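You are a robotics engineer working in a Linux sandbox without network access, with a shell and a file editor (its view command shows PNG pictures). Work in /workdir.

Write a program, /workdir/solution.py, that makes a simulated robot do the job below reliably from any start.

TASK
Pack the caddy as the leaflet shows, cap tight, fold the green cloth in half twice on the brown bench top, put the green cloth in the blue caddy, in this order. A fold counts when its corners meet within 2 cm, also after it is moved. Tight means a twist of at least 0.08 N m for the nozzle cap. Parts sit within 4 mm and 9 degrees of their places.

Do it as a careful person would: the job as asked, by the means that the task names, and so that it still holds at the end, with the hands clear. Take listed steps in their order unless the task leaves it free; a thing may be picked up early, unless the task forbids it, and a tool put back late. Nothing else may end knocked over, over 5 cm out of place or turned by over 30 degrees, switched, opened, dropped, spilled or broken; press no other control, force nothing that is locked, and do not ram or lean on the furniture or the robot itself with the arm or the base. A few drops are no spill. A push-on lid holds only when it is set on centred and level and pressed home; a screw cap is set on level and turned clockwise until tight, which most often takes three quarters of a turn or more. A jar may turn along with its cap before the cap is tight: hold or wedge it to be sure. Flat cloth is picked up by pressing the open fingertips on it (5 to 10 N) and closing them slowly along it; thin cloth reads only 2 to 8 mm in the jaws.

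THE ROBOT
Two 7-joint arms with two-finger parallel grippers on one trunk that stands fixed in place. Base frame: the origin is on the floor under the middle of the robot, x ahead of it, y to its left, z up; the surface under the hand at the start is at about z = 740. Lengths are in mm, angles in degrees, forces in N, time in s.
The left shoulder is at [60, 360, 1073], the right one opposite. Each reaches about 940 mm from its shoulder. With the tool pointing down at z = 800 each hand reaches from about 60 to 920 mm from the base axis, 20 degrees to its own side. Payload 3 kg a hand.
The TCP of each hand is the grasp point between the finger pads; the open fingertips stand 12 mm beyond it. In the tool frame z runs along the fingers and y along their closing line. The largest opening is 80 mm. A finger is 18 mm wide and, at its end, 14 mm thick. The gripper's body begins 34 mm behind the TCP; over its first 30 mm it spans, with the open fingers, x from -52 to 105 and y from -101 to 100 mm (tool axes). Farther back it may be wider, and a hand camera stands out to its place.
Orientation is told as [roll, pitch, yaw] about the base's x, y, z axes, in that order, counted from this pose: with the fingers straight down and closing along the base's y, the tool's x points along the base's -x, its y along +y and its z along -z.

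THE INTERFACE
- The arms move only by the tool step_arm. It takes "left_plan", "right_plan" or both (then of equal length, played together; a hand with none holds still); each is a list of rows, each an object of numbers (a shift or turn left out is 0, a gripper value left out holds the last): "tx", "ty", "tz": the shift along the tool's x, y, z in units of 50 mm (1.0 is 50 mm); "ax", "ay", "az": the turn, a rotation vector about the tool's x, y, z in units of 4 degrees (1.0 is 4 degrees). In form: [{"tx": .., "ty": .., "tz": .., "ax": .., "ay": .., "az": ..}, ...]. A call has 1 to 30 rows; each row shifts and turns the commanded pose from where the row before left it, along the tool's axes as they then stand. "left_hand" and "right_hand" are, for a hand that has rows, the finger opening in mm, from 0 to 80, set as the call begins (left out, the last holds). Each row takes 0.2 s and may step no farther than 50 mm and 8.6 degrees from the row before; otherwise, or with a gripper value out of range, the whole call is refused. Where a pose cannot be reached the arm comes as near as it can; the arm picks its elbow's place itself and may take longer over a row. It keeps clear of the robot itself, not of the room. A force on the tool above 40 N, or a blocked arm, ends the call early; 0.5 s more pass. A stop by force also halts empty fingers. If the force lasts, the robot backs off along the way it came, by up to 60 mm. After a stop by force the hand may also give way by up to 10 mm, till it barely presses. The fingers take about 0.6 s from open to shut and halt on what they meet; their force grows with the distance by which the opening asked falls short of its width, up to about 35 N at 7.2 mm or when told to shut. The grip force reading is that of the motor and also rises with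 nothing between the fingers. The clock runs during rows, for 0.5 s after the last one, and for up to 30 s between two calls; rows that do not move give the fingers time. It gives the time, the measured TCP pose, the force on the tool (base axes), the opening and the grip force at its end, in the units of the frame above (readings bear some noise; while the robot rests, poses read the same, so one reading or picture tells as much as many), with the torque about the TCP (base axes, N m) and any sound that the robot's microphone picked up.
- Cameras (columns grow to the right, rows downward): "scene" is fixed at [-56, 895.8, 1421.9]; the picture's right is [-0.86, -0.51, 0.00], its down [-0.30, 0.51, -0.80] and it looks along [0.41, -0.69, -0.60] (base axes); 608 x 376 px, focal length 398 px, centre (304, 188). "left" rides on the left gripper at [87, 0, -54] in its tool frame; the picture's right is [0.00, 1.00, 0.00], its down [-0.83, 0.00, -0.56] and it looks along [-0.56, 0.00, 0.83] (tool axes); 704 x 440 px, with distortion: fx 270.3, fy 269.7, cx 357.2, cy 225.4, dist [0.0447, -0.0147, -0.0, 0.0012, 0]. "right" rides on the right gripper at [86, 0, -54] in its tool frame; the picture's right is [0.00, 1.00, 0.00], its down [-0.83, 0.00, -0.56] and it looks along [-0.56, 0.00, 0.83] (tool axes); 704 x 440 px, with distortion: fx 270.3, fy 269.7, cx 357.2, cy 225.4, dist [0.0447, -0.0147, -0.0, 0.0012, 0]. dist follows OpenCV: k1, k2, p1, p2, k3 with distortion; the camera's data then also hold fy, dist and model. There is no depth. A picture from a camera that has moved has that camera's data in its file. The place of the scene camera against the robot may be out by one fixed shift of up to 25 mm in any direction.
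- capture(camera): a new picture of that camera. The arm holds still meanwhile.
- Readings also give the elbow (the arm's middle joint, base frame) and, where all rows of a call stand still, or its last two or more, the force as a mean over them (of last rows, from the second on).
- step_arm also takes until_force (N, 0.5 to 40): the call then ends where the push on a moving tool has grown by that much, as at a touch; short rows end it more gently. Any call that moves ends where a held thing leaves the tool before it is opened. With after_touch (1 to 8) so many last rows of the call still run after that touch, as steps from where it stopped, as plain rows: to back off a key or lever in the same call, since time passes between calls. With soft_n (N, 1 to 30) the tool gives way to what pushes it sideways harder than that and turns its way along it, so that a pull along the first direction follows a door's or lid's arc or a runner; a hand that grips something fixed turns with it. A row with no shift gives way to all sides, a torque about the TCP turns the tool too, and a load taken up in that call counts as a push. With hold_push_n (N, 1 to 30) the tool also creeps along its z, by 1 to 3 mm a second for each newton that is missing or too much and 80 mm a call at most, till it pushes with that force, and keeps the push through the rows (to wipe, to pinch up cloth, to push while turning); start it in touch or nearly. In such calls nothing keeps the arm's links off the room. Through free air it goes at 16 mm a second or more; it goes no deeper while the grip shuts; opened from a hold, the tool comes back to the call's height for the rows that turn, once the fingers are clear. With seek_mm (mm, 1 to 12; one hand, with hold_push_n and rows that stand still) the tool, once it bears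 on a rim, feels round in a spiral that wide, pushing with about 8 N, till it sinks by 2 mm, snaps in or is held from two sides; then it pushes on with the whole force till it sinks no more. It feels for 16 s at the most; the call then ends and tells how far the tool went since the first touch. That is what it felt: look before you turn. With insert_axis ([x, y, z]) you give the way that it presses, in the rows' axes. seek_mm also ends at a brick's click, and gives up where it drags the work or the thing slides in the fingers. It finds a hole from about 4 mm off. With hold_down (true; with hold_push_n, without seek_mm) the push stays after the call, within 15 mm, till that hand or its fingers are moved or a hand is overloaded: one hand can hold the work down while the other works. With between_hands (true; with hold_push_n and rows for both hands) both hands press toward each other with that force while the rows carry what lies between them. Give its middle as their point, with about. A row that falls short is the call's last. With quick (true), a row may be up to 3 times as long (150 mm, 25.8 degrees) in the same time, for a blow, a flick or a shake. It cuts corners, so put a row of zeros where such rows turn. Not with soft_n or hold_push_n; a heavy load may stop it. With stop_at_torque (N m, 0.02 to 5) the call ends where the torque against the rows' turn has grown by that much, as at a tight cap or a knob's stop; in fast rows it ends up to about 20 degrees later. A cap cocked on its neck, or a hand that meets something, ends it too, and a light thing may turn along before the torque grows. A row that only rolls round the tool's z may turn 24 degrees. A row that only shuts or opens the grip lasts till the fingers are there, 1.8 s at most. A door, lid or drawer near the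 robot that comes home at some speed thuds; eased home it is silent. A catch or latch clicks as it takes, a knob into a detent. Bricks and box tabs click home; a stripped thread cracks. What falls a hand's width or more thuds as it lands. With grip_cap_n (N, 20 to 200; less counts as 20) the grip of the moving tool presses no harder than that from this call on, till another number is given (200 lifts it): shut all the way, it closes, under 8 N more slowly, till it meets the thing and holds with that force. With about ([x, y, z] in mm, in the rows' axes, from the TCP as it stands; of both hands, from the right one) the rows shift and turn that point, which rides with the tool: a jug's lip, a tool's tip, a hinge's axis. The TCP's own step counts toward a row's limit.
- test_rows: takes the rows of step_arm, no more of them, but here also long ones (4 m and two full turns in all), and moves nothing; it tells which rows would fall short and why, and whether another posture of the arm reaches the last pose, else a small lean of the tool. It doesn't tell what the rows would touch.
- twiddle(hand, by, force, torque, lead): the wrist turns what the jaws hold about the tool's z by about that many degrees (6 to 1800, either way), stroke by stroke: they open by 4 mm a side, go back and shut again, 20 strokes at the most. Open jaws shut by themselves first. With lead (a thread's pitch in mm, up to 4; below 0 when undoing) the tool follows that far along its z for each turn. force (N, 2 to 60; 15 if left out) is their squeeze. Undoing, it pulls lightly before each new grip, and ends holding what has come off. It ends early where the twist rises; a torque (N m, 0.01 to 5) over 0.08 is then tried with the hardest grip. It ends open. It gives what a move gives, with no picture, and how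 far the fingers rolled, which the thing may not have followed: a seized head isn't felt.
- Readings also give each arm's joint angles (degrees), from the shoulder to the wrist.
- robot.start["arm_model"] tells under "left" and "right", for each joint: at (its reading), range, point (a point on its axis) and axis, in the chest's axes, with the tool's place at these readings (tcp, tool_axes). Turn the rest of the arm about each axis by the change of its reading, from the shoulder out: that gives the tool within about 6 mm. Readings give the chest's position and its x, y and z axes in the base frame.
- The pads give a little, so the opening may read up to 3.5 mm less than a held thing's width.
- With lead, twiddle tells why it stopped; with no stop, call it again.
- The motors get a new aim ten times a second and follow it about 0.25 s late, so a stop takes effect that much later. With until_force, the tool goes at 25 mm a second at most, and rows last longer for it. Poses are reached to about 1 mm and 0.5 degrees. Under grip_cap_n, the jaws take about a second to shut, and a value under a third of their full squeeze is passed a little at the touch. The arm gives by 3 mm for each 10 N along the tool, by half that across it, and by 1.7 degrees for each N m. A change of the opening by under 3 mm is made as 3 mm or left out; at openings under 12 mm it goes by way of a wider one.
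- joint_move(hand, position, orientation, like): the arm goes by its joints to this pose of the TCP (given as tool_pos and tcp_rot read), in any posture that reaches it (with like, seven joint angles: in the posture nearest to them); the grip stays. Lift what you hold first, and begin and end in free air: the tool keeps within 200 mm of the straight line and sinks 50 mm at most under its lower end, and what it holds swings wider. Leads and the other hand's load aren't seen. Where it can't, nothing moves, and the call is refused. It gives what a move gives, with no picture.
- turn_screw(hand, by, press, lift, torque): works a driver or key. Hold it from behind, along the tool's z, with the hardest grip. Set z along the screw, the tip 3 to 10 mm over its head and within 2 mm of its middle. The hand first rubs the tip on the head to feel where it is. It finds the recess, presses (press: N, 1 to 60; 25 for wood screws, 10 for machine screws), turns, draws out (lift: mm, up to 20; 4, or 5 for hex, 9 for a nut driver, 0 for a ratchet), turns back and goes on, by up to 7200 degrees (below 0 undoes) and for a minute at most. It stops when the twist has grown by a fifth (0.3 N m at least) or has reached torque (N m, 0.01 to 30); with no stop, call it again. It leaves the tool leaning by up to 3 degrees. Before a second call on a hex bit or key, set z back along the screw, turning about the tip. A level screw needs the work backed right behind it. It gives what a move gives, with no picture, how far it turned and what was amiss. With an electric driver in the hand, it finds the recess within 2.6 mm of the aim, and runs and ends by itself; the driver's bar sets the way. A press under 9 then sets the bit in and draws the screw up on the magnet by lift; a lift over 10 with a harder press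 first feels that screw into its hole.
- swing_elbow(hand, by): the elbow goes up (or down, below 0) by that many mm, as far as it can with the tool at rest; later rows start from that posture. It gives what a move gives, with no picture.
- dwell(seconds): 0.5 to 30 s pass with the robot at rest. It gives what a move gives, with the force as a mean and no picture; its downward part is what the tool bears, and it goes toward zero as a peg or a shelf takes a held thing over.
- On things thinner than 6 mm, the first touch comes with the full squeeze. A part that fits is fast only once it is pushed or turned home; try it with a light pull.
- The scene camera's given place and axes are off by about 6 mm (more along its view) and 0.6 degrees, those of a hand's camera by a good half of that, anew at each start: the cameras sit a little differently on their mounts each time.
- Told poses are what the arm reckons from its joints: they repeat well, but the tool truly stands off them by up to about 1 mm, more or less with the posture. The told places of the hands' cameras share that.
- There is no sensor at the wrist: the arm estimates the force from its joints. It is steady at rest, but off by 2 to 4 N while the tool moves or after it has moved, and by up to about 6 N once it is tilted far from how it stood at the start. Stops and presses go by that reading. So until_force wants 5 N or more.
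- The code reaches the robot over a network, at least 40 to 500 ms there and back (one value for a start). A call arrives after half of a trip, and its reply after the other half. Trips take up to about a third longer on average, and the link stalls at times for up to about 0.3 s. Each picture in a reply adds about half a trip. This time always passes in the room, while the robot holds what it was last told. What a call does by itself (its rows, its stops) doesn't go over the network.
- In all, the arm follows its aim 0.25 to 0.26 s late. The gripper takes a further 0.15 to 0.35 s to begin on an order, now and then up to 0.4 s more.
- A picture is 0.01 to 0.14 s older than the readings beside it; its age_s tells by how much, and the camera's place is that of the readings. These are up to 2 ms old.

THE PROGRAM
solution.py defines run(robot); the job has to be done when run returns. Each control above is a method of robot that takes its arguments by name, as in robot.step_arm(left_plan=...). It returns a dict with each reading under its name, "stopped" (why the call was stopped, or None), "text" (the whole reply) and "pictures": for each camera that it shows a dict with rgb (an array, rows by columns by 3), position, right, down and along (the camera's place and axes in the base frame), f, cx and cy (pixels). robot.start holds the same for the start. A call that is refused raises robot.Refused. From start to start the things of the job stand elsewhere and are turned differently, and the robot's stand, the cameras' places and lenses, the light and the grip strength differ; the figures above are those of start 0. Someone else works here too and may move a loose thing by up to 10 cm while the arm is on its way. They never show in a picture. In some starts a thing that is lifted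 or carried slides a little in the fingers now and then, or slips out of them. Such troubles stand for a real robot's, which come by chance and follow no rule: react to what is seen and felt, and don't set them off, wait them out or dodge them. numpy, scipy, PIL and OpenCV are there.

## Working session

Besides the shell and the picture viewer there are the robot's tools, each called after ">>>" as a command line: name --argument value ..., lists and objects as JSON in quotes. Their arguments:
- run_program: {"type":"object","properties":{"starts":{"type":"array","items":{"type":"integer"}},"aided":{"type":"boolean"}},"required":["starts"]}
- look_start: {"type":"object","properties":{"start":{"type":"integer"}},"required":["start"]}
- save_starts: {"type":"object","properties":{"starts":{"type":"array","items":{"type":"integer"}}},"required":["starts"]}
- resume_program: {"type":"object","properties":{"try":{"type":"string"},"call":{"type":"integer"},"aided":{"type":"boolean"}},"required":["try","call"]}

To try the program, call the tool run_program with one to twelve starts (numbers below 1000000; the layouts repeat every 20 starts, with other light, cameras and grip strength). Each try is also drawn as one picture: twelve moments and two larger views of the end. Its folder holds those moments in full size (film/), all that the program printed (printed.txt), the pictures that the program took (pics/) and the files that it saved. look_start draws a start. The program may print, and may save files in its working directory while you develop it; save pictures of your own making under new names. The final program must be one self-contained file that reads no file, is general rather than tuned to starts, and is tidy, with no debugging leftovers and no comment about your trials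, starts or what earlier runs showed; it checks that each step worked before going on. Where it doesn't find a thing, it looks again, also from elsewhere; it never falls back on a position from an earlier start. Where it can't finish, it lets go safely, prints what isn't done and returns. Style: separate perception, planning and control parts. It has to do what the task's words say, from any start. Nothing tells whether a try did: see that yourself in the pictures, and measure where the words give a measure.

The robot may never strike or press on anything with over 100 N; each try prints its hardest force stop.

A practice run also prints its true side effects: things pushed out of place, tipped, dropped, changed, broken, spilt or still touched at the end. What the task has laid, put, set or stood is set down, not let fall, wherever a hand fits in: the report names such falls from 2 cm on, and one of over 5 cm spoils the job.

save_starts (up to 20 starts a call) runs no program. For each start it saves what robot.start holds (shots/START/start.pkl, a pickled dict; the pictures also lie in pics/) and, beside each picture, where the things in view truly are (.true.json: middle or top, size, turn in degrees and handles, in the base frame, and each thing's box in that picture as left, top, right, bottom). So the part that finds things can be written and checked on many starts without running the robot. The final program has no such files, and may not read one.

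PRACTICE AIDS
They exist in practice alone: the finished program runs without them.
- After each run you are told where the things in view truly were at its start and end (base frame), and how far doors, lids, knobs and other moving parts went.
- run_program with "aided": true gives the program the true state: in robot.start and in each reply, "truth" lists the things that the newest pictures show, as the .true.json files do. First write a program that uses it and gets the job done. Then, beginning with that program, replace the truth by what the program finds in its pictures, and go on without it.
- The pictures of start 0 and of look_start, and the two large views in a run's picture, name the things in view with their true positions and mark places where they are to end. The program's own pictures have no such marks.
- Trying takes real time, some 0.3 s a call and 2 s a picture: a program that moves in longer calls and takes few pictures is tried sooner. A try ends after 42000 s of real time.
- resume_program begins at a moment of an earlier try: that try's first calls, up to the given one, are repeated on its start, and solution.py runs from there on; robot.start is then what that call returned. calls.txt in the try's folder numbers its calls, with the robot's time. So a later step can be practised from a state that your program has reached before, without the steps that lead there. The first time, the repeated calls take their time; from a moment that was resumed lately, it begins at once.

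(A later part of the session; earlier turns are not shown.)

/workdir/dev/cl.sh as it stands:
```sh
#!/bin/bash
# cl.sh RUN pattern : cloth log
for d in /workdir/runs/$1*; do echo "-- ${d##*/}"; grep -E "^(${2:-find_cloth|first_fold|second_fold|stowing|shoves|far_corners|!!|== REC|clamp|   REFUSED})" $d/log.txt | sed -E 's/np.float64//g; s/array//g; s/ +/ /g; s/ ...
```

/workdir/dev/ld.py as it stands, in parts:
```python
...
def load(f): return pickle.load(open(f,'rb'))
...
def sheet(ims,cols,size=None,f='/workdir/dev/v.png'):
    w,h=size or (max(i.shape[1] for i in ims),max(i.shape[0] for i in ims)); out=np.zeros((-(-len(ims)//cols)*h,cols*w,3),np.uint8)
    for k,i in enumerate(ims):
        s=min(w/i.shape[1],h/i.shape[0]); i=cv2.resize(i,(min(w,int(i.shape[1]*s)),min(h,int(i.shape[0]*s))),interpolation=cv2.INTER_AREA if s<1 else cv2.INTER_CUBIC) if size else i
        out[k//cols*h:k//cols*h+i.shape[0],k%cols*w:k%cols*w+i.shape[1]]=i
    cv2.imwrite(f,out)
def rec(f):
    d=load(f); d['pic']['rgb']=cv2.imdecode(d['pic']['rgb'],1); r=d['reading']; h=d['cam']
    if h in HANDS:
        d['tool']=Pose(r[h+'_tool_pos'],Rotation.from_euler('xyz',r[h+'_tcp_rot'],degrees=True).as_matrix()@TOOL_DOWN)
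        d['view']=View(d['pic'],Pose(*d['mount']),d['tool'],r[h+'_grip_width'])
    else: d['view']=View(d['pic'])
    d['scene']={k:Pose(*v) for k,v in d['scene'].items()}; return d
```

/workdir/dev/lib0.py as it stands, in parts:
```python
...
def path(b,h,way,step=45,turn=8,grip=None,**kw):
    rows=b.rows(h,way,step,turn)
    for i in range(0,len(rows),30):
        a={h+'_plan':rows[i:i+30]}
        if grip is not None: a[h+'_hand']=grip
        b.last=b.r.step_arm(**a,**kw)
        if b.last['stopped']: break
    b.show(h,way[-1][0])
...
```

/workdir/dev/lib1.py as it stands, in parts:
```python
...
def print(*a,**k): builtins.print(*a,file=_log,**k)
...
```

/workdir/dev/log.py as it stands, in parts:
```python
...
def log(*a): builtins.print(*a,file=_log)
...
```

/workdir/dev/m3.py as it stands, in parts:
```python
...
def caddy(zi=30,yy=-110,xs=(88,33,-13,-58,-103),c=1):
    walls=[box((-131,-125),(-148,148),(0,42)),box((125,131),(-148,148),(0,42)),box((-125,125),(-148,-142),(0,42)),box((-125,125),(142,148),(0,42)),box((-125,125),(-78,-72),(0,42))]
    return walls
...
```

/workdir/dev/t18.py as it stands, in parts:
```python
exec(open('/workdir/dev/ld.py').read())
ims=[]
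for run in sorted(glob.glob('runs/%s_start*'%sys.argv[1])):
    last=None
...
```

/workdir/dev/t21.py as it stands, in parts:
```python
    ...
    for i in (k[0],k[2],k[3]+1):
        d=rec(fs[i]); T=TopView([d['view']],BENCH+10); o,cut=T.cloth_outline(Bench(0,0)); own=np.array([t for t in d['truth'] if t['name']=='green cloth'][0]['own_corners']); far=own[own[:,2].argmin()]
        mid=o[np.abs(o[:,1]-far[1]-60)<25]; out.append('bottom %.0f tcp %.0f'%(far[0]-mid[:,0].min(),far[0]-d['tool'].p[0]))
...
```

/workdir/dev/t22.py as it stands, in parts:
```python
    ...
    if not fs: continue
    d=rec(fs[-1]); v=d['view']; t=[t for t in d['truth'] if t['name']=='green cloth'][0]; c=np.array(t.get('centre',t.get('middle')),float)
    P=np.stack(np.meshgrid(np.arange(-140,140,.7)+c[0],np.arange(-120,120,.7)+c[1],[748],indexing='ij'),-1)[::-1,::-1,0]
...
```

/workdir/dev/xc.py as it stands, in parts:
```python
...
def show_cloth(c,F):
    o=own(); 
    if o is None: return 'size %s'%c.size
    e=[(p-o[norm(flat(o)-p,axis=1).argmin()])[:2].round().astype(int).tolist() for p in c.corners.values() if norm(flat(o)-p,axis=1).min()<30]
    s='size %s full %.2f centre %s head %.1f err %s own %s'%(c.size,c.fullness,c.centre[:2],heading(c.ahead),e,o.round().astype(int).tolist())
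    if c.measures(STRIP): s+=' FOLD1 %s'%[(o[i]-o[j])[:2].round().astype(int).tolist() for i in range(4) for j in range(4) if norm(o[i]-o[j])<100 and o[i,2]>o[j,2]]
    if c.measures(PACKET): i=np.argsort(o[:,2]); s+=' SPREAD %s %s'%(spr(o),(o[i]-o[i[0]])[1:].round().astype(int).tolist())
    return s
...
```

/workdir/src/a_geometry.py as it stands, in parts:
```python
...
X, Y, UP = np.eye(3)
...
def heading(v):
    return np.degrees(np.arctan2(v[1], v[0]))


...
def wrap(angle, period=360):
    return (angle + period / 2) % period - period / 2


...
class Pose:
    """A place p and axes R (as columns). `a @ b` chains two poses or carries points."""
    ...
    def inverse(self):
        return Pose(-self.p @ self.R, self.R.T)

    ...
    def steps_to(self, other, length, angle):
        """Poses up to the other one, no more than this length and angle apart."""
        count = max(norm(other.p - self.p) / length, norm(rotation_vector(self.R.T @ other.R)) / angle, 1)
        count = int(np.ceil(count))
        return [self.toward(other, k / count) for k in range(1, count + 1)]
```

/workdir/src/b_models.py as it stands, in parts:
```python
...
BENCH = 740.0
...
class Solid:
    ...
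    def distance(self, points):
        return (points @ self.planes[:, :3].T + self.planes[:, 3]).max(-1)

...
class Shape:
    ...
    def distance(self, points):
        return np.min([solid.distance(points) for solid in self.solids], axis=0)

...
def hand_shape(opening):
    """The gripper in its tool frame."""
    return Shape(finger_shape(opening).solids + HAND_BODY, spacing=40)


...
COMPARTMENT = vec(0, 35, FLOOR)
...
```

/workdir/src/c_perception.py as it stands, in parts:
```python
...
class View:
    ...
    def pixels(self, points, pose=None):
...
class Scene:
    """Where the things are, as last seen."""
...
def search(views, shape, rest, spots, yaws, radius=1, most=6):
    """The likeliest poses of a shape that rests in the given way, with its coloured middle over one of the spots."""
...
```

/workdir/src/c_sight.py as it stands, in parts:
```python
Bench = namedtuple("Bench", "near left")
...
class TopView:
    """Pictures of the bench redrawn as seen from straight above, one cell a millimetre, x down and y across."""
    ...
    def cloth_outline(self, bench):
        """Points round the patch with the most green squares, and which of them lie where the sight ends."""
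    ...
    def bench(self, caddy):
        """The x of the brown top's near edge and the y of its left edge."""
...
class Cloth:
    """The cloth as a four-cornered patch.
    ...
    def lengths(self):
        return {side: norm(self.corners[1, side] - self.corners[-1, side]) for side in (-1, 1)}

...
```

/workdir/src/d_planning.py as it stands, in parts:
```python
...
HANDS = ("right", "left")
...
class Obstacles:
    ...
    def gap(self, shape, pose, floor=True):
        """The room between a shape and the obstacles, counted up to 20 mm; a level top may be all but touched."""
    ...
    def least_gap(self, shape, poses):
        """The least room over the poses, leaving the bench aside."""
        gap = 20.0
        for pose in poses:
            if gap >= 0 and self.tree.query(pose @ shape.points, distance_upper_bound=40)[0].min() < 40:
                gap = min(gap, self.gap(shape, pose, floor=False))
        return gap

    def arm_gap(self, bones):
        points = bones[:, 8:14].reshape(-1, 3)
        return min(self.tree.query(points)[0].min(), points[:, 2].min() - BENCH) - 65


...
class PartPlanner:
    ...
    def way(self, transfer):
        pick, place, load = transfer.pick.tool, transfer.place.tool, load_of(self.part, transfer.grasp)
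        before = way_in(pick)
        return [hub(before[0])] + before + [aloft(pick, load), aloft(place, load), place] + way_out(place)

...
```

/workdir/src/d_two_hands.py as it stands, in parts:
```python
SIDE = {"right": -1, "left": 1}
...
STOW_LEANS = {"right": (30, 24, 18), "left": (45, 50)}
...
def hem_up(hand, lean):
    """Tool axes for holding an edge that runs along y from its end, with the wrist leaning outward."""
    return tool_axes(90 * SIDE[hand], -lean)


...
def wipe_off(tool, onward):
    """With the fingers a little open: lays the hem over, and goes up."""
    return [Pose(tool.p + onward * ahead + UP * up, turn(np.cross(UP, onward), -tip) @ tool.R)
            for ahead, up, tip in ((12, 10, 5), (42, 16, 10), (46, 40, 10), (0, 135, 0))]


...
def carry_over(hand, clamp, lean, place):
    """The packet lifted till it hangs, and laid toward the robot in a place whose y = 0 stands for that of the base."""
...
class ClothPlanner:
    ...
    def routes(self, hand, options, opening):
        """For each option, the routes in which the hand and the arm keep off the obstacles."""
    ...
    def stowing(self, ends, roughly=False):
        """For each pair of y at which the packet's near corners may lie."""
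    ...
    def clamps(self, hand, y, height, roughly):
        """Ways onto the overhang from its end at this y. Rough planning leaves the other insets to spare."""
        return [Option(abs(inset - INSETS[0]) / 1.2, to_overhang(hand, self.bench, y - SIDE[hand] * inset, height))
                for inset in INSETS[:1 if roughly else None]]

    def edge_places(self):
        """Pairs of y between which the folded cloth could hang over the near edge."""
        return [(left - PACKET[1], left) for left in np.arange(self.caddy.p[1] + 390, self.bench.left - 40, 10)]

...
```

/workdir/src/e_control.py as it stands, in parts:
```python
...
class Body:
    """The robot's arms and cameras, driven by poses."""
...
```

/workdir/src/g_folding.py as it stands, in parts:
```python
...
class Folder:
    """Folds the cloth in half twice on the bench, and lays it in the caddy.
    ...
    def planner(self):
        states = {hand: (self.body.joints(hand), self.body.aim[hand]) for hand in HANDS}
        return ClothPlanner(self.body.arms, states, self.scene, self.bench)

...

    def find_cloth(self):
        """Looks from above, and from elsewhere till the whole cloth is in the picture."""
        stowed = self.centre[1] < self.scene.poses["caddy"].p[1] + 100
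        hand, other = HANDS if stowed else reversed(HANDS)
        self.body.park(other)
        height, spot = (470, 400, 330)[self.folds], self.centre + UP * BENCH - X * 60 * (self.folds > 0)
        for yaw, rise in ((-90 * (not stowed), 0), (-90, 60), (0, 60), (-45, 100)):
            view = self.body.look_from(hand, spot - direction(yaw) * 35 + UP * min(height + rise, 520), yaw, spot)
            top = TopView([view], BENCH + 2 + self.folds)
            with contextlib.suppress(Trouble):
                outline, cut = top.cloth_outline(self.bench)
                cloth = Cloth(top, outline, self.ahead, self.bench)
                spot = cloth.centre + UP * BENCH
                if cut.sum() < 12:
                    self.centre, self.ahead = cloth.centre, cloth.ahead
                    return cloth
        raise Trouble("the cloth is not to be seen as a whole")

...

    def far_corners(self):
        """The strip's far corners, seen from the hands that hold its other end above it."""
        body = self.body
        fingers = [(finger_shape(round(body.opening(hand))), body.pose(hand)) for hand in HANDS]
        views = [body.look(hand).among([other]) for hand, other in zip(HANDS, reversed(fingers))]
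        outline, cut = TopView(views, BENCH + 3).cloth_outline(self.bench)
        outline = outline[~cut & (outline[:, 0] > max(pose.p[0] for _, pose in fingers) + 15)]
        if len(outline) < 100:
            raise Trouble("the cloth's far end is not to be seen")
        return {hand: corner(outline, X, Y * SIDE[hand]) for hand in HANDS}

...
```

```bash
cd /workdir && cat > /tmp/m.py <<'EOF'
exec(open('/workdir/dev/ld.py').read())
ims=[]
for s in sys.argv[2:]:
    fs=[f for f in sorted(glob.glob('runs/%s_start%s/v*.pkl'%(sys.argv[1],s))) if 'find_cloth' in load(f)['where']]
    d=rec(fs[-1]); v=d['view']; c=v.pixels(d['scene']['caddy']@COMPARTMENT).astype(int); im=np.uint8(v.rgb[...,::-1].clip(0,255))
    x,y=np.clip(c[0]-130,0,444),np.clip(c[1]-120,0,200); im=cv2.resize(im[y:y+240,x:x+260],None,fx=1.6,fy=1.6,interpolation=cv2.INTER_CUBIC); cv2.putText(im,s,(5,20),0,.7,(0,0,255),2); ims.append(im)
sheet(ims,4)
EOF
OMP_NUM_THREADS=1 python3 /tmp/m.py 049 607 603 564 570 566 592 595 597; grep -E "stow>|play|grip " runs/049_start570/log.txt | tail -8 | sed -E 's/ q\[[-0-9, ]*\]//g' | cut -c1-260
```

```text
   #117 step_ t277(1332) play  r [665.0, -216.6, 1001.3] [0.1, 24.9, -89.8] F[-2.2, 9.6, -0.1] w3.6 l [661.9, -104.8, 1000.2] [0.5, 45.5, 90.3] F[-1.6, -10.0, 1.6] w4.3 
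ST stow>play L1 [661, -94, 1012] [[0, -3, 4], [1, -4, -4], [2, -6, -8]] 12.5
   #118 step_ t281(1376) play  r [516.4, -213.3, 781.0] [0.3, 25.0, -89.4] F[2.0, 14.0, 4.7] w3.6 l [516.3, -98.1, 784.1] [-0.1, 45.6, 89.8] F[1.0, -15.9, 6.5] w4.3 
ST stow>play L1 [515, -87, 795] [[1, -3, 4], [2, -4, -3], [2, -6, -7]] 11.4
   #119 step_ t284(1415) grip  r [517.5, -212.0, 782.8] [0.3, 25.1, -89.4] F[0.6, 0.1, -0.8] w17.5 l [516.7, -101.3, 786.3] [-0.2, 45.7, 89.7] F[-0.5, 0.2, 1.9] w18.2 
ST stow>grip L1 [509, -88, 796] [[2, 2, 4], [3, 2, -8], [5, 0, -11]] 15.4
   #120 step_ t288(1432) play  r [513.3, -227.3, 910.7] [-0.2, 23.4, -90.5] F[-1.0, -0.5, -0.4] w17.5 l [517.0, -90.4, 914.7] [-0.1, 44.5, 90.0] F[-0.3, 0.6, 0.2] w18.2 
ST stow>play L1 [463, -79, 747] [[0, -2, 2], [21, -4, 5], [30, -6, 6]] 31.2
```

View /workdir/dev/v.png

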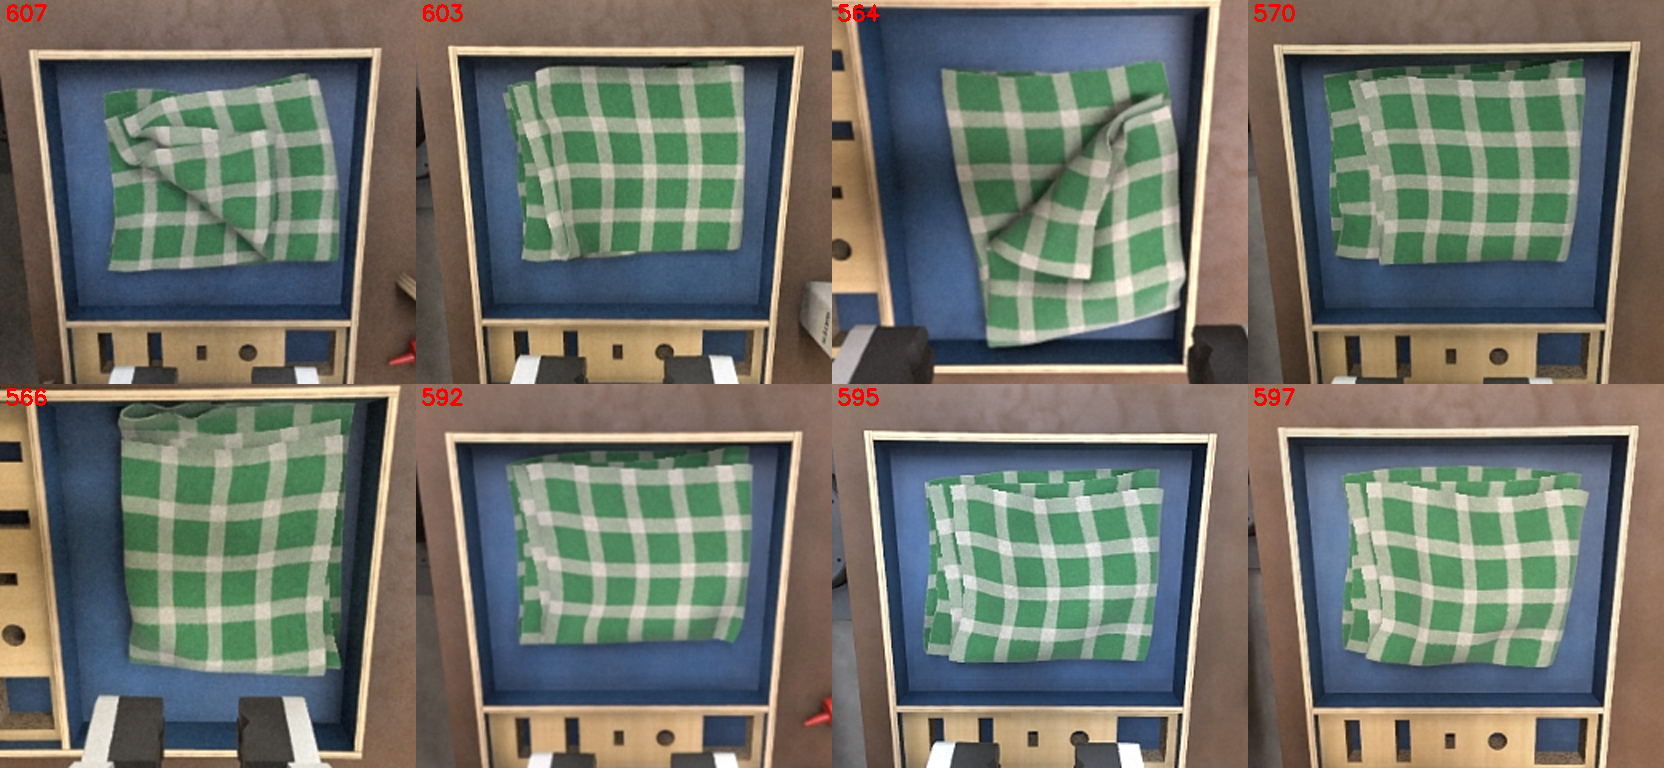

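```bash
cd /workdir && cat > dev/t23.py <<'EOF'
# t23.py RUN which starts: raw top views of the packet: 'first' after fold 2, 'edge' before the clamp
exec(open('/workdir/dev/ld.py').read())
ims=[]
for run in sorted(glob.glob('runs/%s_start*'%sys.argv[1])):
    if len(sys.argv)>3 and run.split('start')[1] not in sys.argv[3:]: continue
    fs=sorted(glob.glob(run+'/v*.pkl')); ws=[load(f)['where'] for f in fs]
    try:
        if sys.argv[2]=='first': k=max(i for i,w in enumerate(ws) if 'far_corners' in w)+1
        else: k=min(i for i,w in enumerate(ws) if 'stow>clamp_overhang>clamp>' in w)-1
    except ValueError: continue
    d=rec(fs[k]); v=d['view']; o=np.array([t for t in d['truth'] if t['name']=='green cloth'][0]['own_corners']); c=o.mean(0)+((-90,80,0) if sys.argv[2]=='first' else (90,-80,0))
    g=np.mgrid[135:-135:-.7,115:-115:-.7]; P=np.stack([c[0]+g[0],c[1]+g[1],0*g[0]+745],-1)
    px=v.pixels(P).astype(np.float32); im=cv2.remap(np.uint8(v.rgb[...,::-1].clip(0,255)),px[...,0],px[...,1],cv2.INTER_CUBIC)
    for p in o: cv2.circle(im,(int((115-p[1]+c[1])/.7),int((135-p[0]+c[0])/.7)),2,(0,0,255),-1)
    near=d['scene']['caddy'].p[0]-175
    for dx in (9,27): y=int((135-near+dx+c[0])/.7); cv2.line(im,(0,y),(25,y),(255,255,0),1); cv2.line(im,(300,y),(330,y),(255,255,0),1)
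    cv2.putText(im,run.split('start')[1],(5,20),0,.7,(0,255,255),2); ims.append(im)
sheet(ims,6)
EOF
OMP_NUM_THREADS=1 python3 dev/t23.py 049 first; cp dev/v.png dev/v2.png; OMP_NUM_THREADS=1 python3 dev/t23.py 049 edge
```

```text
(no output)
```

View /workdir/dev/v2.png

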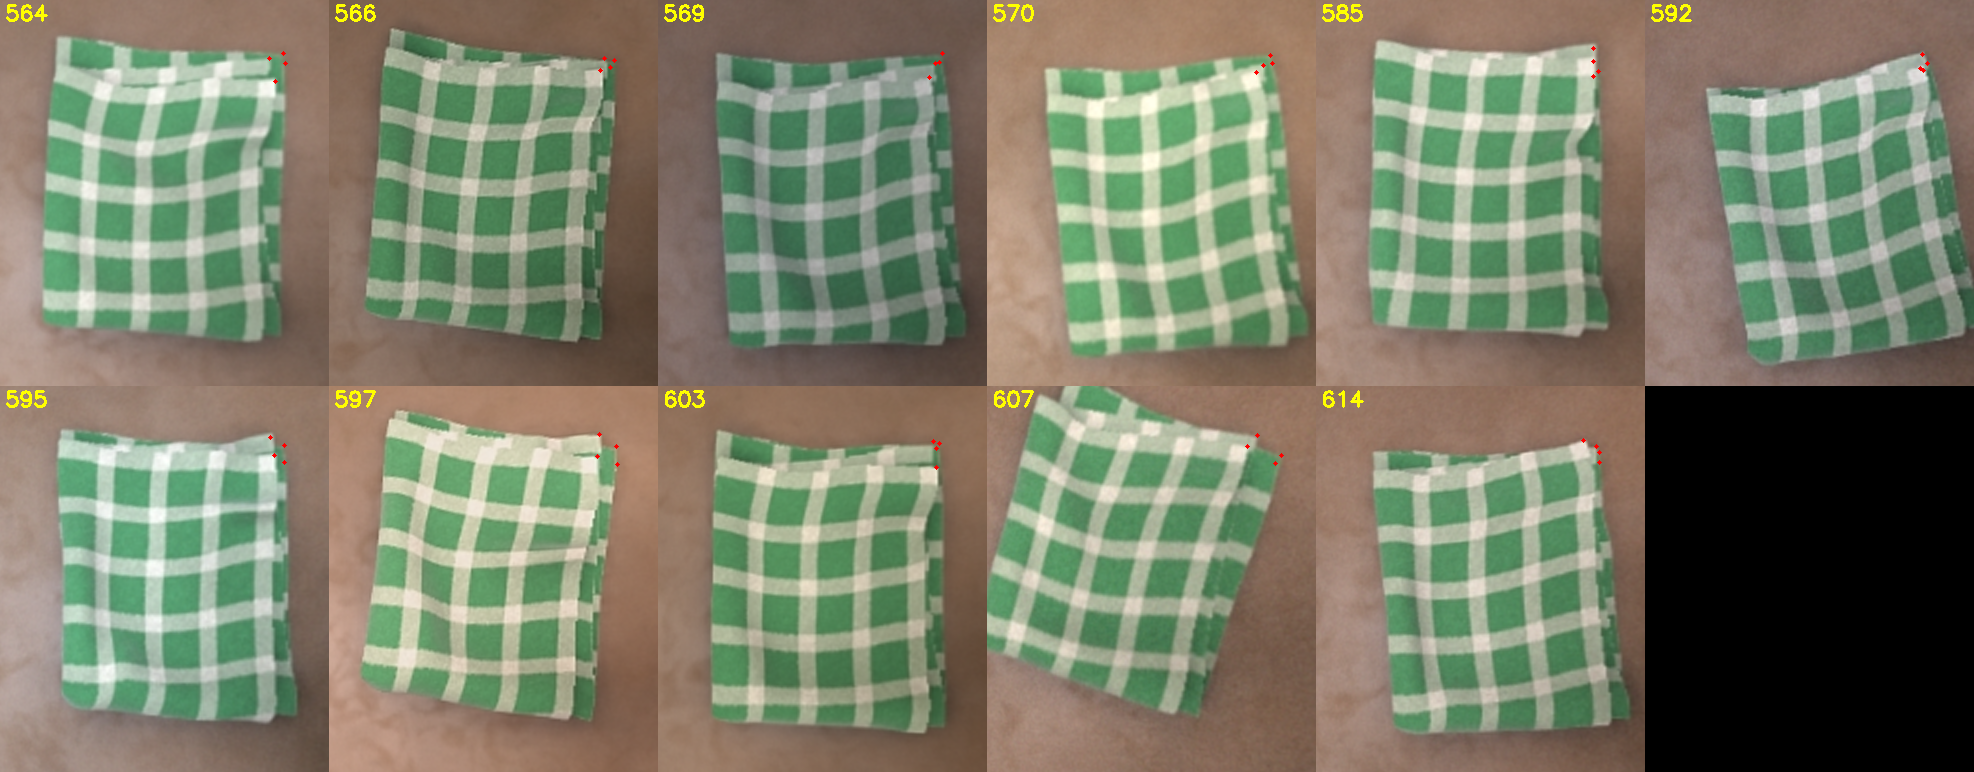

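View /workdir/dev/v.png

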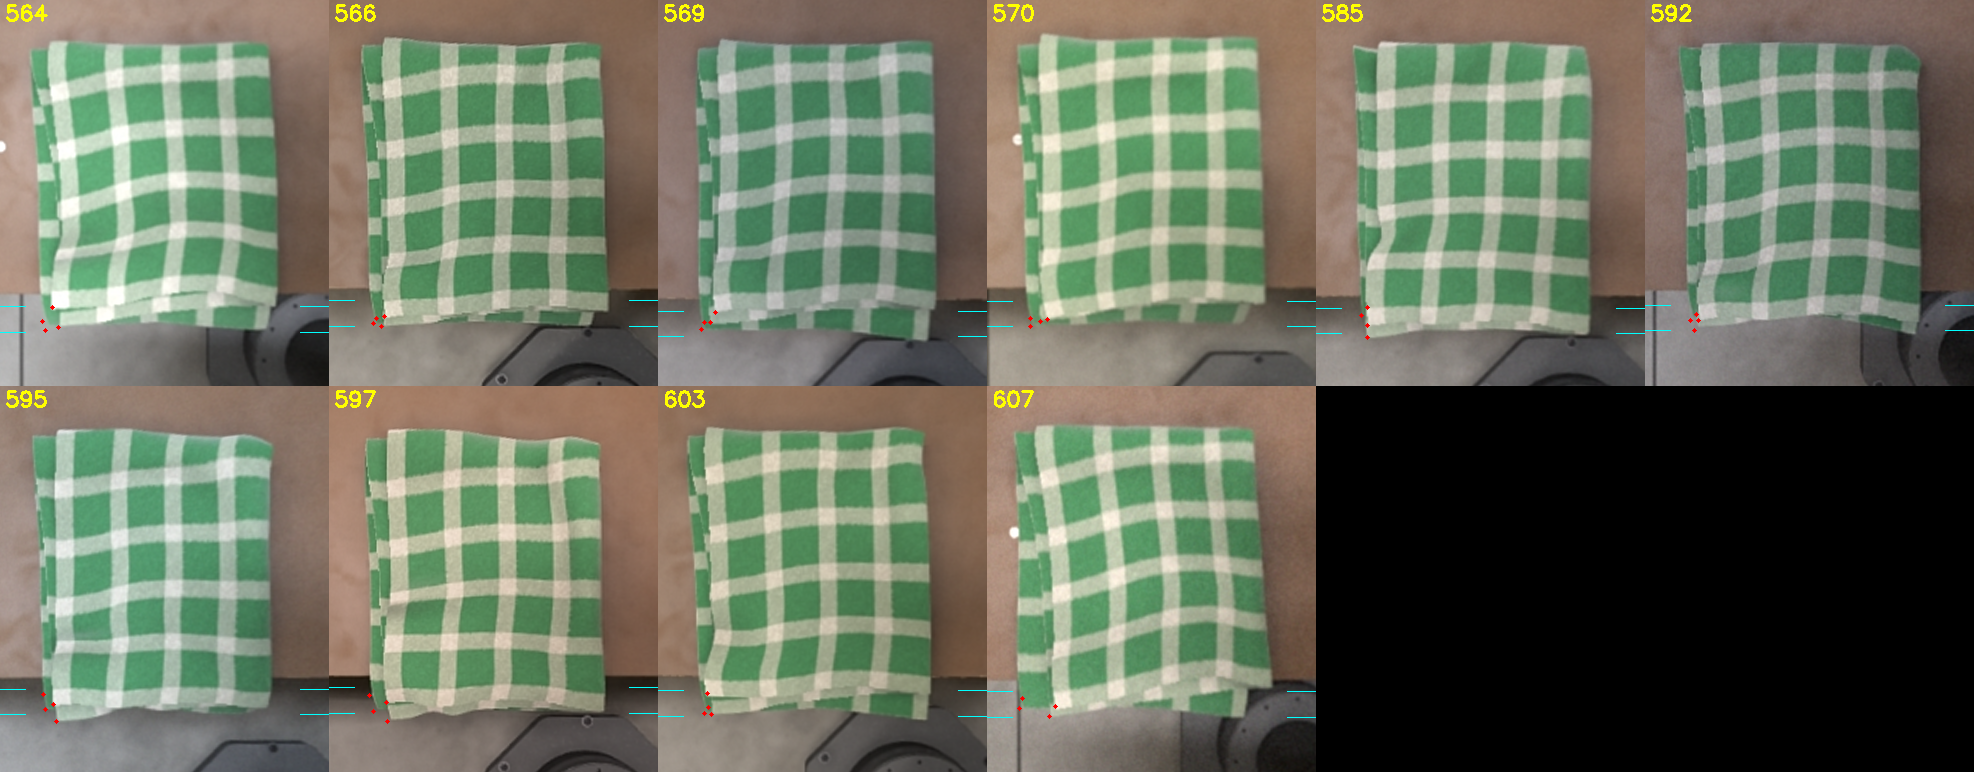

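```bash
cd /workdir && W=250 dev/cl.sh 049_start600 'prepare|find_cloth|second_fold|stowing|shoves|clamp|!!' 's/ full [0-9.]+//'; grep -E "#.* (play|grip) " runs/049_start600/log.txt | sed -n 8,13p | sed -E 's/ q\[[-0-9, ]*\]//g' | cut -c1-230;  W=150 dev/cl.sh 049_start614 'prepare|stowing|calib'; W=150 dev/cl.sh 049_start570 'prepare|stowing|calib'
```

```text
-- 049_start600
prepare Bench(near=(243.0),left=(599.0)) err [-2.5 14 ] 
find_cloth size [404.3 325.2] centre [482.1 326.7] head -7.0 err [[1,-1],[1,2],[2,-3],[3,1]] own [[299,512,741],[262,192,741],[662,142,741],[698,461,741]] 
find_cloth size [417.3 171.5] centre [508.6 224.8] head 0.1 err [[-5,-2]] own [[294,153,741],[301,146,741],[700,152,754],[696,154,741]] FOLD1 [[4,-2]] 
second_fold c69 n150 [280 440] r54(-89,-45)[555 304 765] l15(90,-45)[565 416 765] 
shoves c12 right (0,0)->(1,0) to [423 364 0] 1 
find_cloth size [398.8 164.4] centre [420.1 358.8] head -0.2 err [[3,-2],[3,-2]] own [[223,287,716],[224,280,728],[612,278,743],[605,280,741]] FOLD1 [[1,-7],[7,-2]] 
shoves c14 right (0,18)->(5,18) to [422 379 0] 6 
find_cloth size [401.4 164.2] centre [425.5 369.8] head 1.0 err [[-1,-6],[4,-1]] own [[229,288,736],[237,283,741],[618,295,743],[611,297,741]] FOLD1 [[8,-5],[7,-2]] 
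shoves c16 right (0,18)->(5,18) to [421 384 0] 6 
find_cloth size [397.8 164 ] centre [431.1 378.5] head 2.9 err [[0,-5],[3,-2]] own [[240,290,741],[248,285,741],[624,310,743],[616,312,741]] FOLD1 [[8,-2]] 
shoves c16 right (2,18)->(6,18) to [421 384 0] 6 
find_cloth size [395.4 163.5] centre [432.5 378.3] head 3.2 err [[0,-5],[4,-1]] own [[244,289,741],[252,284,741],[624,310,743],[616,312,741]] FOLD1 [[8,-2]] 
second_fold c73 n150 [282 448] r54(-89,-45)[555 306 765] l19(90,-45)[565 424 765] 
!! clamp Trouble the fingers did not close on the cloth's end
find_cloth size [395.3 164.1] centre [432.4 378.7] head 3.2 err [[1,-4],[3,-1]] own [[243,289,741],[251,284,741],[624,310,743],[616,312,741]] FOLD1 [[8,-2]] 
shoves c16 right (3,18)->(6,18) to [421 384 0] 6 
find_cloth size [395.5 163.7] centre [431.5 381.9] head 4.0 err [[1,-5],[4,-1]] own [[244,290,741],[252,285,742],[624,316,743],[616,318,741]] FOLD1 [[8,-5],[8,-2]] 
shoves c16 right (3,18)->(6,18) to [421 384 0] 6 
find_cloth size [393.6 163.4] centre [432.4 381.5] head 4.1 err [[0,-4],[5,-1]] own [[247,289,741],[255,284,742],[623,316,743],[616,318,741]] FOLD1 [[8,-5],[7,-2]] 
shoves c16 right (4,18)->(6,18) to [421 384 0] 6 
find_cloth size [392.3 163.6] centre [432.9 381.5] head 4.2 err [[-1,-4],[4,-1]] own [[250,288,741],[258,284,742],[623,316,743],[616,318,741]] FOLD1 [[8,-4],[7,-2]] 
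shoves c16 right (4,18)->(6,18) to [421 384 0] 6 
find_cloth size [391 163.7] centre [434.2 381.5] head 4.4 err [[0,-4],[5,0]] own [[252,288,741],[261,283,742],[623,316,743],[616,318,741]] FOLD1 [[9,-5],[7,-2]] 
second_fold c72 n150 [280 447] r54(-89,-45)[555 304 765] l18(90,-45)[565 423 765] 
!! clamp Trouble the fingers did not close on the cloth's end
   #29 step_ t73(358) play  r [317.5, 298.9, 870.0] [-0.2, 0.2, -0.1] F[-0.2, 0.0, -0.8] w60.1 l [681.4, 300.9, 869.3] [0.2, -0.4, -179.8] F[1.1, 0.0, 0.1] w59.8 
   #80 step_ t217(847) play  r [214.5, 236.8, 842.9] [70.1, -0.1, -4.3] F[-1.5, 0.6, 2.4] w78.1 l [222.7, 493.7, 839.9] [-70.0, -0.1, 8.4] F[0.8, -0.6, -0.8] w79.6 
   #82 step_ t220(855) play  r [215.1, 240.0, 746.9] [70.2, 0.0, -4.3] F[-1.2, 0.6, 0.9] w78.1 l [222.2, 490.1, 744.7] [-70.2, -0.2, 8.3] F[2.7, 0.0, -1.0] w79.6 
   #83 step_ t222(861) play  r [215.2, 302.5, 747.3] [70.1, 0.0, -4.3] F[-2.8, 0.7, 1.4] w78.1 l [221.6, 428.2, 744.0] [-70.1, -0.1, 8.4] F[1.4, -1.1, -0.4] w79.6 
   #84 step_ t225(876) grip  r [215.2, 302.4, 747.2] [70.1, 0.0, -4.3] F[-2.7, 0.7, 1.3] w0.0 l [221.6, 428.2, 744.0] [-70.1, -0.1, 8.4] F[1.4, -1.1, -0.5] w0.0 
   #85 step_ t228(892) grip  r [215.2, 302.4, 747.2] [70.1, 0.0, -4.3] F[-2.8, 0.8, 1.5] w79.9 l [221.6, 428.2, 744.0] [-70.1, -0.1, 8.4] F[1.4, -1.2, -0.4] w79.6 
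-- 049_start614
calibrate [-2.1 4.3 1.7] [0.18,-0.1,0.25] [ 620.2 -159.3 740.7]/[0.1 0 ] q0.86 
calibrate [ 4.1 0.4 -0.7] [0.24,-0.23,-0.36] [ 619.9 -159.7 740.2]/[0.1 0 ] q0.82 
prepare Bench(near=(445.0),left=(497.0)) err [-0.2 11.3] 
stowing NONE 
stowing NONE 
-- 049_start570
calibrate [3.1 0.8 3 ] [0.26,0.08,-0.25] [ 569.7 -209.3 739.7]/[-0 0] q0.87 
calibrate [-1.8 0.6 -3.7] [0.37,-0.3,0.18] [ 570 -209.5 739.7]/[-0 0] q0.81 
prepare Bench(near=(395.0),left=(449.0)) err [ 0.3 13.3] 
stowing NONE 
stowing c21 n5 [240 400] r13(-89,-24)[ 515 -219 780] l5(90,-50)[ 515 -109 780] 
stowing c19 n67 [234 407] r13(-89,-24)[ 515 -221 780] l5(90,-45)[515 -97 780] 
```

```bash
cd /workdir && cat > dev/rp.py <<'EOF'
exec(open('/workdir/dev/ld.py').read())
import re
class RR: pass
dd=lambda T:'(%d,%d)'%(wrap(heading(T.R[:,1])-90),round(np.degrees(np.arctan2(-T.R[2,0],-T.R[2,2]))))
def sd(d,k): return 'NONE' if not d else 'c%.0f n%d %s '%(d[0].cost,len(d),np.round(d[0].label) if d[0].label else '')+' '.join('%s%.0f%s%s'%(h[0],r.cost,dd(r.way[k]),r.way[k].p.round().astype(int)) for h,r in d[0].routes.items())
def ss(s): return 'NONE' if not s else 'c%.0f %s %s->%s to %s %.0f'%(s[0].cost,s[0].hand,dd(s[0].route.way[1]),dd(s[0].route.way[-1]),s[0].after.p.round(),heading(s[0].after.R[:,0]))
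def views(run,what): return [f for f in sorted(glob.glob('/workdir/runs/%s/v*.pkl'%run)) if what in load(f)['where']]
def own(d): return np.array([t for t in d['truth'] if t['name']=='green cloth'][0]['own_corners'])
def folder(f,folds,ahead=X):
    d=rec(f); r=RR(); r.start=dict(d['reading']); r.start['arm_model']=load('/workdir/shots/0/start.pkl')['arm_model']; sc=Scene(); sc.poses.update(d['scene'])
    F=Folder(Body(r),sc); m=re.search(r'near=np.float64\(([\d.]+)\), left=np.float64\(([\d.]+)',open(os.path.dirname(f)+'/log.txt').read()); F.bench=Bench(*map(float,m.groups())); F.folds=folds
    top=TopView([d['view']],BENCH+2+folds); return F,Cloth(top,top.cloth_outline(F.bench)[0],ahead,F.bench),d
EOF
cat > /tmp/a.py <<'EOF'
exec(open('/workdir/dev/rp.py').read())
for s in (564,566,569,570,585,592,595,597,603,607):
    run='049_start%d'%s; fs=sorted(glob.glob('runs/'+run+'/v*.pkl')); k=min(i for i,f in enumerate(fs) if 'stow>clamp_overhang>clamp>' in load(f)['where'])-1
    F,c,d=folder(fs[k],2,-X); o=own(d); x=o[:,0]-np.maximum(742-o[:,2],0)*.35
    print(s,'far L,R',c.corners[-1,-1][0].round(),c.corners[-1,1][0].round(),'len to layers',np.sort(c.corners[-1,-1][0]-x).round(),'seen',{k:round(v) for k,v in c.lengths().items()},'y err',(c.corners[1,-1][1]-o[:,1]).round(),'w',round(c.corners[1,-1][1]-c.corners[1,1][1]))
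for s in (564,566,569,570,585,592,595,597,603,607,614):
    run='049_start%d'%s; fs=sorted(glob.glob('runs/'+run+'/v*.pkl')); k=min(i for i,f in enumerate(fs) if 'clamp_overhang>clamp>' in load(f)['where'])-1
    F,c,d=folder(fs[k],1,X); o=own(d); o=o[np.argsort(o[:,0])]; x=o[:,0]-np.maximum(742-o[:,2],0)*.35
    print(s,'strip len to layers',np.sort(c.corners[1,-1][0]-x[:2]).round(),'over',(F.bench.near-x[:2]).round(),'seen',{k:round(v) for k,v in c.lengths().items()},'seen over',[round(F.bench.near-c.corners[-1,j][0]) for j in(-1,1)],'y err',(c.corners[-1,-1][1]-o[:2,1]).round(),'head %.1f'%heading(c.ahead),'farskew %.1f'%(heading(c.corners[1,1]-c.corners[1,-1])-90))
F,c,d=folder(views('049_start614','find_cloth')[-1],2); P=F.planner()
for w in (160,166): print(w,sd(P.stowing([(l-w,l) for _,l in P.edge_places()],True),13))
EOF
OMP_NUM_THREADS=1 timeout 550 python3 /tmp/a.py
```

```text
564 far L,R 474.0 474.0 len to layers [187. 199. 202. 206.] seen {-1: 205, 1: 209} y err [11. 15.  6.  4.] w 170
566 far L,R 520.0 518.0 len to layers [195. 200. 204. 204.] seen {-1: 205, 1: 202} y err [12. 10.  4.  6.] w 173
569 far L,R 526.0 527.0 len to layers [191. 198. 200. 206.] seen {-1: 208, 1: 215} y err [14. 10.  4.  6.] w 172
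570 far L,R 573.0 573.0 len to layers [200. 202. 202. 209.] seen {-1: 208, 1: 206} y err [17. 12.  5.  5.] w 173
585 far L,R 522.0 523.0 len to layers [186. 191. 197. 206.] seen {-1: 209, 1: 206} y err [7. 7. 3. 7.] w 167
592 far L,R 470.0 470.0 len to layers [192. 194. 196. 203.] seen {-1: 203, 1: 208} y err [12.  9.  6. 10.] w 169
595 far L,R 568.0 566.0 len to layers [187. 192. 199. 206.] seen {-1: 208, 1: 200} y err [ 9. 11.  3.  2.] w 166
597 far L,R 517.0 513.0 len to layers [189. 192. 203. 209.] seen {-1: 208, 1: 196} y err [13. 14.  4.  1.] w 170
603 far L,R 519.0 519.0 len to layers [187. 201. 205. 205.] seen {-1: 205, 1: 209} y err [ 9. 12.  7. 10.] w 169
607 far L,R 474.0 473.0 len to layers [193. 198. 200. 207.] seen {-1: 208, 1: 209} y err [31. 27.  6.  8.] w 172
564 strip len to layers [392. 400.] over [23. 14.] seen {-1: 396, 1: 408} seen over [18, 30] y err [-7. -4.] head 3.3 farskew 0.1
566 strip len to layers [399. 405.] over [27. 22.] seen {-1: 398, 1: 402} seen over [20, 21] y err [-7. -4.] head 1.1 farskew -1.1
569 strip len to layers [397. 403.] over [30. 24.] seen {-1: 392, 1: 408} seen over [19, 28] y err [-8. -4.] head 1.1 farskew -2.2
570 strip len to layers [395. 402.] over [29. 21.] seen {-1: 395, 1: 408} seen over [22, 26] y err [-8. -4.] head -0.0 farskew -3.4
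585 strip len to layers [396. 402.] over [29. 24.] seen {-1: 393, 1: 401} seen over [20, 21] y err [-8. -4.] head 0.1 farskew -3.0
592 strip len to layers [400. 405.] over [28. 22.] seen {-1: 399, 1: 410} seen over [21, 26] y err [-8. -4.] head 0.8 farskew -2.2
595 strip len to layers [404. 410.] over [33. 26.] seen {-1: 398, 1: 406} seen over [20, 28] y err [-9. -4.] head 1.7 farskew -0.3
597 strip len to layers [393. 401.] over [30. 22.] seen {-1: 390, 1: 408} seen over [19, 27] y err [-9. -2.] head 0.4 farskew -3.4
603 strip len to layers [394. 398.] over [27. 22.] seen {-1: 391, 1: 399} seen over [20, 18] y err [-5. -2.] head -0.1 farskew -3.4
607 strip len to layers [391. 399.] over [26. 17.] seen {-1: 393, 1: 410} seen over [20, 27] y err [-11.  -3.] head 0.4 farskew -3.4
614 strip len to layers [400. 407.] over [29. 22.] seen {-1: 398, 1: 401} seen over [20, 21] y err [-9. -5.] head 1.3 farskew -0.5
160 NONE
166 NONE
```

```bash
cd /workdir && cat > /tmp/a.py <<'EOF'
exec(open('/workdir/dev/rp.py').read())
F,c,d=folder(views('049_start614','find_cloth')[-1],2); P=F.planner()
for hand,leans in (('right',(40,35,30,24,18)),('left',(35,45,50,57))):
  for lean in leans:
    for rise in (0,6):
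      out=[]
      for y in (0,5,10,15,20):
        tool=Pose((0,y+SIDE[hand]*58,0))
        way=[P.caddy@Pose(COMPARTMENT+UP*rise)@tool@Pose((x,0,z),hem_up(hand,lean)) for x,z in ((-30,56),(-58,28))]; way+=wipe_off(way[-1],-X)
        out.append([int(P.obstacles.gap(hand_shape(18),p,False)) for p in way[:5]])
      print(hand,lean,rise,*out)
sh=hand_shape(18)
for a in (40,35,30,24,18): print(a,[round(sh.distance(Pose((0,-w/2,0),hem_up('right',a)).inverse()@Pose((0,w/2,0),hem_up('left',b))@sh.points).min()) for b in (45,50,57) for w in (110,120)])
EOF
OMP_NUM_THREADS=1 timeout 550 python3 /tmp/a.py; sed -n 118,140p src/b_models.py
```

```text
right 40 0 [-13, -9, -10, -10, -6] [-9, -7, -7, -6, -2] [-6, -3, -3, -3, 0] [-2, 0, 0, 0, 3] [-3, -4, 0, 0, 7]
right 40 6 [-12, -10, -10, -10, -5] [-8, -7, -7, -6, -1] [-4, -3, -3, -3, 1] [-1, 0, 0, 0, 5] [1, -2, 3, 3, 8]
right 35 0 [-8, -7, -5, -6, 0] [-4, -3, -3, -2, 3] [0, -7, 0, 0, 7] [3, -3, 1, 0, 11] [5, 0, 5, 0, 15]
right 35 6 [-5, -7, -6, -6, 2] [-1, -3, -3, -2, 6] [2, 0, 0, 1, 10] [3, 0, 2, 5, 14] [7, 4, 6, 9, 18]
right 30 0 [0, -3, -2, 0, 8] [2, -5, 0, 0, 12] [3, -1, 2, 0, 17] [6, 3, 6, 0, 17] [10, 6, 10, 0, 18]
right 30 6 [2, -4, -3, 2, 11] [2, 0, 0, 4, 15] [5, 1, 3, 8, 18] [9, 6, 6, 12, 19] [13, 8, 10, 14, 19]
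right 24 0 [2, -3, 0, 0, 17] [6, 0, 4, 0, 17] [10, 5, 8, 0, 19] [15, 9, 13, 0, 20] [20, 13, 17, 0, 20]
right 24 6 [4, -1, 2, 8, 18] [8, 3, 6, 9, 19] [12, 7, 10, 13, 20] [17, 12, 15, 15, 20] [20, 16, 20, 20, 20]
right 18 0 [9, 1, 4, 0, 20] [14, 6, 9, 0, 20] [18, 11, 13, 0, 20] [20, 16, 18, 0, 20] [20, 16, 20, 0, 20]
right 18 6 [11, 3, 9, 14, 20] [16, 8, 10, 14, 20] [20, 13, 15, 17, 20] [20, 17, 20, 20, 20] [20, 20, 20, 20, 20]
left 35 0 [20, 9, 15, 0, 20] [20, 8, 15, 0, 20] [20, 8, 12, 0, 20] [20, 7, 10, 0, 20] [20, 7, 8, 0, 20]
left 35 6 [20, 13, 20, 15, 20] [20, 13, 19, 16, 20] [20, 13, 16, 13, 20] [20, 12, 14, 13, 20] [20, 13, 12, 9, 20]
left 45 0 [20, 3, 9, 0, 20] [20, 3, 8, 0, 20] [20, 3, 6, 0, 20] [20, 4, 5, 0, 20] [20, 3, 4, 0, 20]
left 45 6 [20, 7, 13, 13, 20] [20, 8, 13, 10, 20] [20, 9, 11, 8, 20] [20, 8, 10, 7, 20] [20, 7, 8, 6, 20]
left 50 0 [18, 0, 6, 0, 20] [20, 0, 5, 0, 20] [20, 0, 3, 0, 20] [20, 1, 2, 0, 20] [20, 2, 2, 0, 20]
left 50 6 [20, 4, 9, 9, 20] [20, 5, 10, 8, 20] [20, 6, 8, 5, 20] [20, 6, 7, 4, 20] [20, 5, 6, 4, 20]
left 57 0 [12, -2, 2, 0, 16] [16, -2, 0, -1, 18] [20, -3, 0, -3, 16] [20, -3, -2, -4, 15] [20, 0, 1, 0, 14]
left 57 6 [16, 0, 5, 4, 19] [20, 1, 6, 3, 20] [20, 1, 4, 2, 20] [20, 1, 2, 0, 20] [20, 3, 4, 2, 20]
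40 [16, 24, 26, 34, 38, 45]
35 [12, 20, 22, 31, 35, 43]
30 [7, 16, 17, 26, 31, 40]
24 [0, 9, 10, 19, 25, 34]
18 [-1, 1, 3, 11, 16, 26]


@functools.lru_cache(None)
def finger_shape(opening):
    half = opening / 2
    tips = [box((-9, 9), (side * half, side * (half + 14)), (-10, 12), "pad") for side in (1, -1)]
    knuckles = [Solid([(x, side * (half + y), z) for x in (-10.5, 10.5)
                       for y, z in ((2, -10), (16, -10), (27, -25), (27, -36), (2, -36))]) for side in (1, -1)]
    return Shape(tips + knuckles, spacing=40)


class FingerMarks:
    """The crisp edges of the wide open fingertips, which the hand's camera always has in sight."""

    LINES = (((9, 42, 9.6), (9, 53, 9.6)), ((9, 49.2, -5), (9, 49.2, 7)), ((9, 54, -5), (9, 54, 8)),
             ((-8, 41.5, -5.7), (-8, 47, -5.7)), ((-7, 48.2, -5.7), (8, 48.2, -5.7)))

    def visible_edges(self, eye):
        return joined([edge_samples(*np.multiply(line, (1, side, 1)), X, X, 1.5)
                       for line in self.LINES for side in (1, -1)])


@functools.lru_cache(None)
```

```bash
cd /workdir && cat > /tmp/a.py <<'EOF'
exec(open('/workdir/dev/rp.py').read())
F,c,d=folder(views('049_start614','find_cloth')[-1],2); P=F.planner(); print(F.bench,{k:v.p for k,v in F.scene.poses.items()})
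pair=(176,340); place=P.caddy@Pose(COMPARTMENT+(0,10-np.mean(pair),6)); R={}
for hand,y in zip(HANDS,pair):
    for lean in STOW_LEANS[hand]:
        way=P.clamps(hand,y,9,True)[0].way; way=way+carry_over(hand,way[-1],lean,place)
        rs=P.arms[hand].routes([way],*P.states[hand])[0]; R[hand,lean]=way
        print(hand,lean,[round(r.cost) for r in rs],[round(P.obstacles.arm_gap(r.bones)) for r in rs],[int(P.obstacles.least_gap(hand_shape(18),a.steps_to(b,60,30))) for a,b in zip(way[1:],way[2:])])
sh=hand_shape(18)
for a in (30,24): print([round(sh.distance(p.inverse()@q@sh.points).min()) for p,q in zip(R['right',a],R['left',50])])
for w in (160,170): print(w,sd(P.stowing([(340-w,340)],True),13))
EOF
OMP_NUM_THREADS=1 timeout 550 python3 /tmp/a.py
```

```text
Bench(near=445.0, left=497.0) {'caddy': array([ 619.99, -159.44,  740.71]), 'bottle': array([ 713.62, -269.33,  746.64]), 'cap': array([ 713.64, -269.37,  842.64]), 'brush': array([ 656.42, -269.4 ,  746.65]), 'pencil': array([ 613.52, -269.46,  746.66]), 'first pad': array([ 570.12, -269.51,  746.67]), 'second pad': array([ 525.12, -269.56,  746.67])}
right 30 [7, 7, 7, 12, 14, 14, 18, 37] [15, 15, 15, 15, 15, 15, 15, 15] [20, 20, 20, 20, 20, 20, 20, 20, 20, 20, 6, 2, 4, 9, 16, 20]
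right 24 [7, 7, 7, 12, 14, 14, 18, 37] [15, 15, 15, 15, 15, 15, 15, 15] [20, 20, 20, 20, 20, 20, 20, 20, 20, 20, 14, 9, 12, 13, 20, 20]
right 18 [7, 7, 7, 12, 14, 14, 18, 37] [15, 15, 15, 15, 15, 15, 15, 15] [20, 20, 20, 20, 20, 20, 20, 20, 20, 20, 20, 15, 17, 19, 20, 20]
left 45 [0, 3, 3, 4, 4, 8, 8, 18] [15, 15, 15, 15, 15, 15, 15, 15] [20, 20, 20, 20, 20, 20, 20, 20, 20, 20, 20, 9, 11, 8, 20, 20]
left 50 [0, 3, 3, 4, 4, 7, 8, 18] [15, 15, 15, 15, 15, 15, 15, 15] [20, 20, 20, 20, 20, 20, 20, 20, 20, 20, 20, 5, 8, 5, 20, 20]
[178, 178, 170, 90, 90, 74, 23, 24, 22, 22, 22, 22, 22, 22, 22, 22, 22, 22]
[178, 178, 170, 90, 90, 74, 23, 24, 14, 14, 14, 14, 14, 14, 14, 14, 14, 14]
160 c16 n40 [180 340] r9(-89,-24)[ 565 -169  781] l5(90,-50)[565 -58 781]
170 c17 n86 [170 340] r11(-89,-24)[ 565 -174  781] l6(90,-50)[565 -53 781]
```

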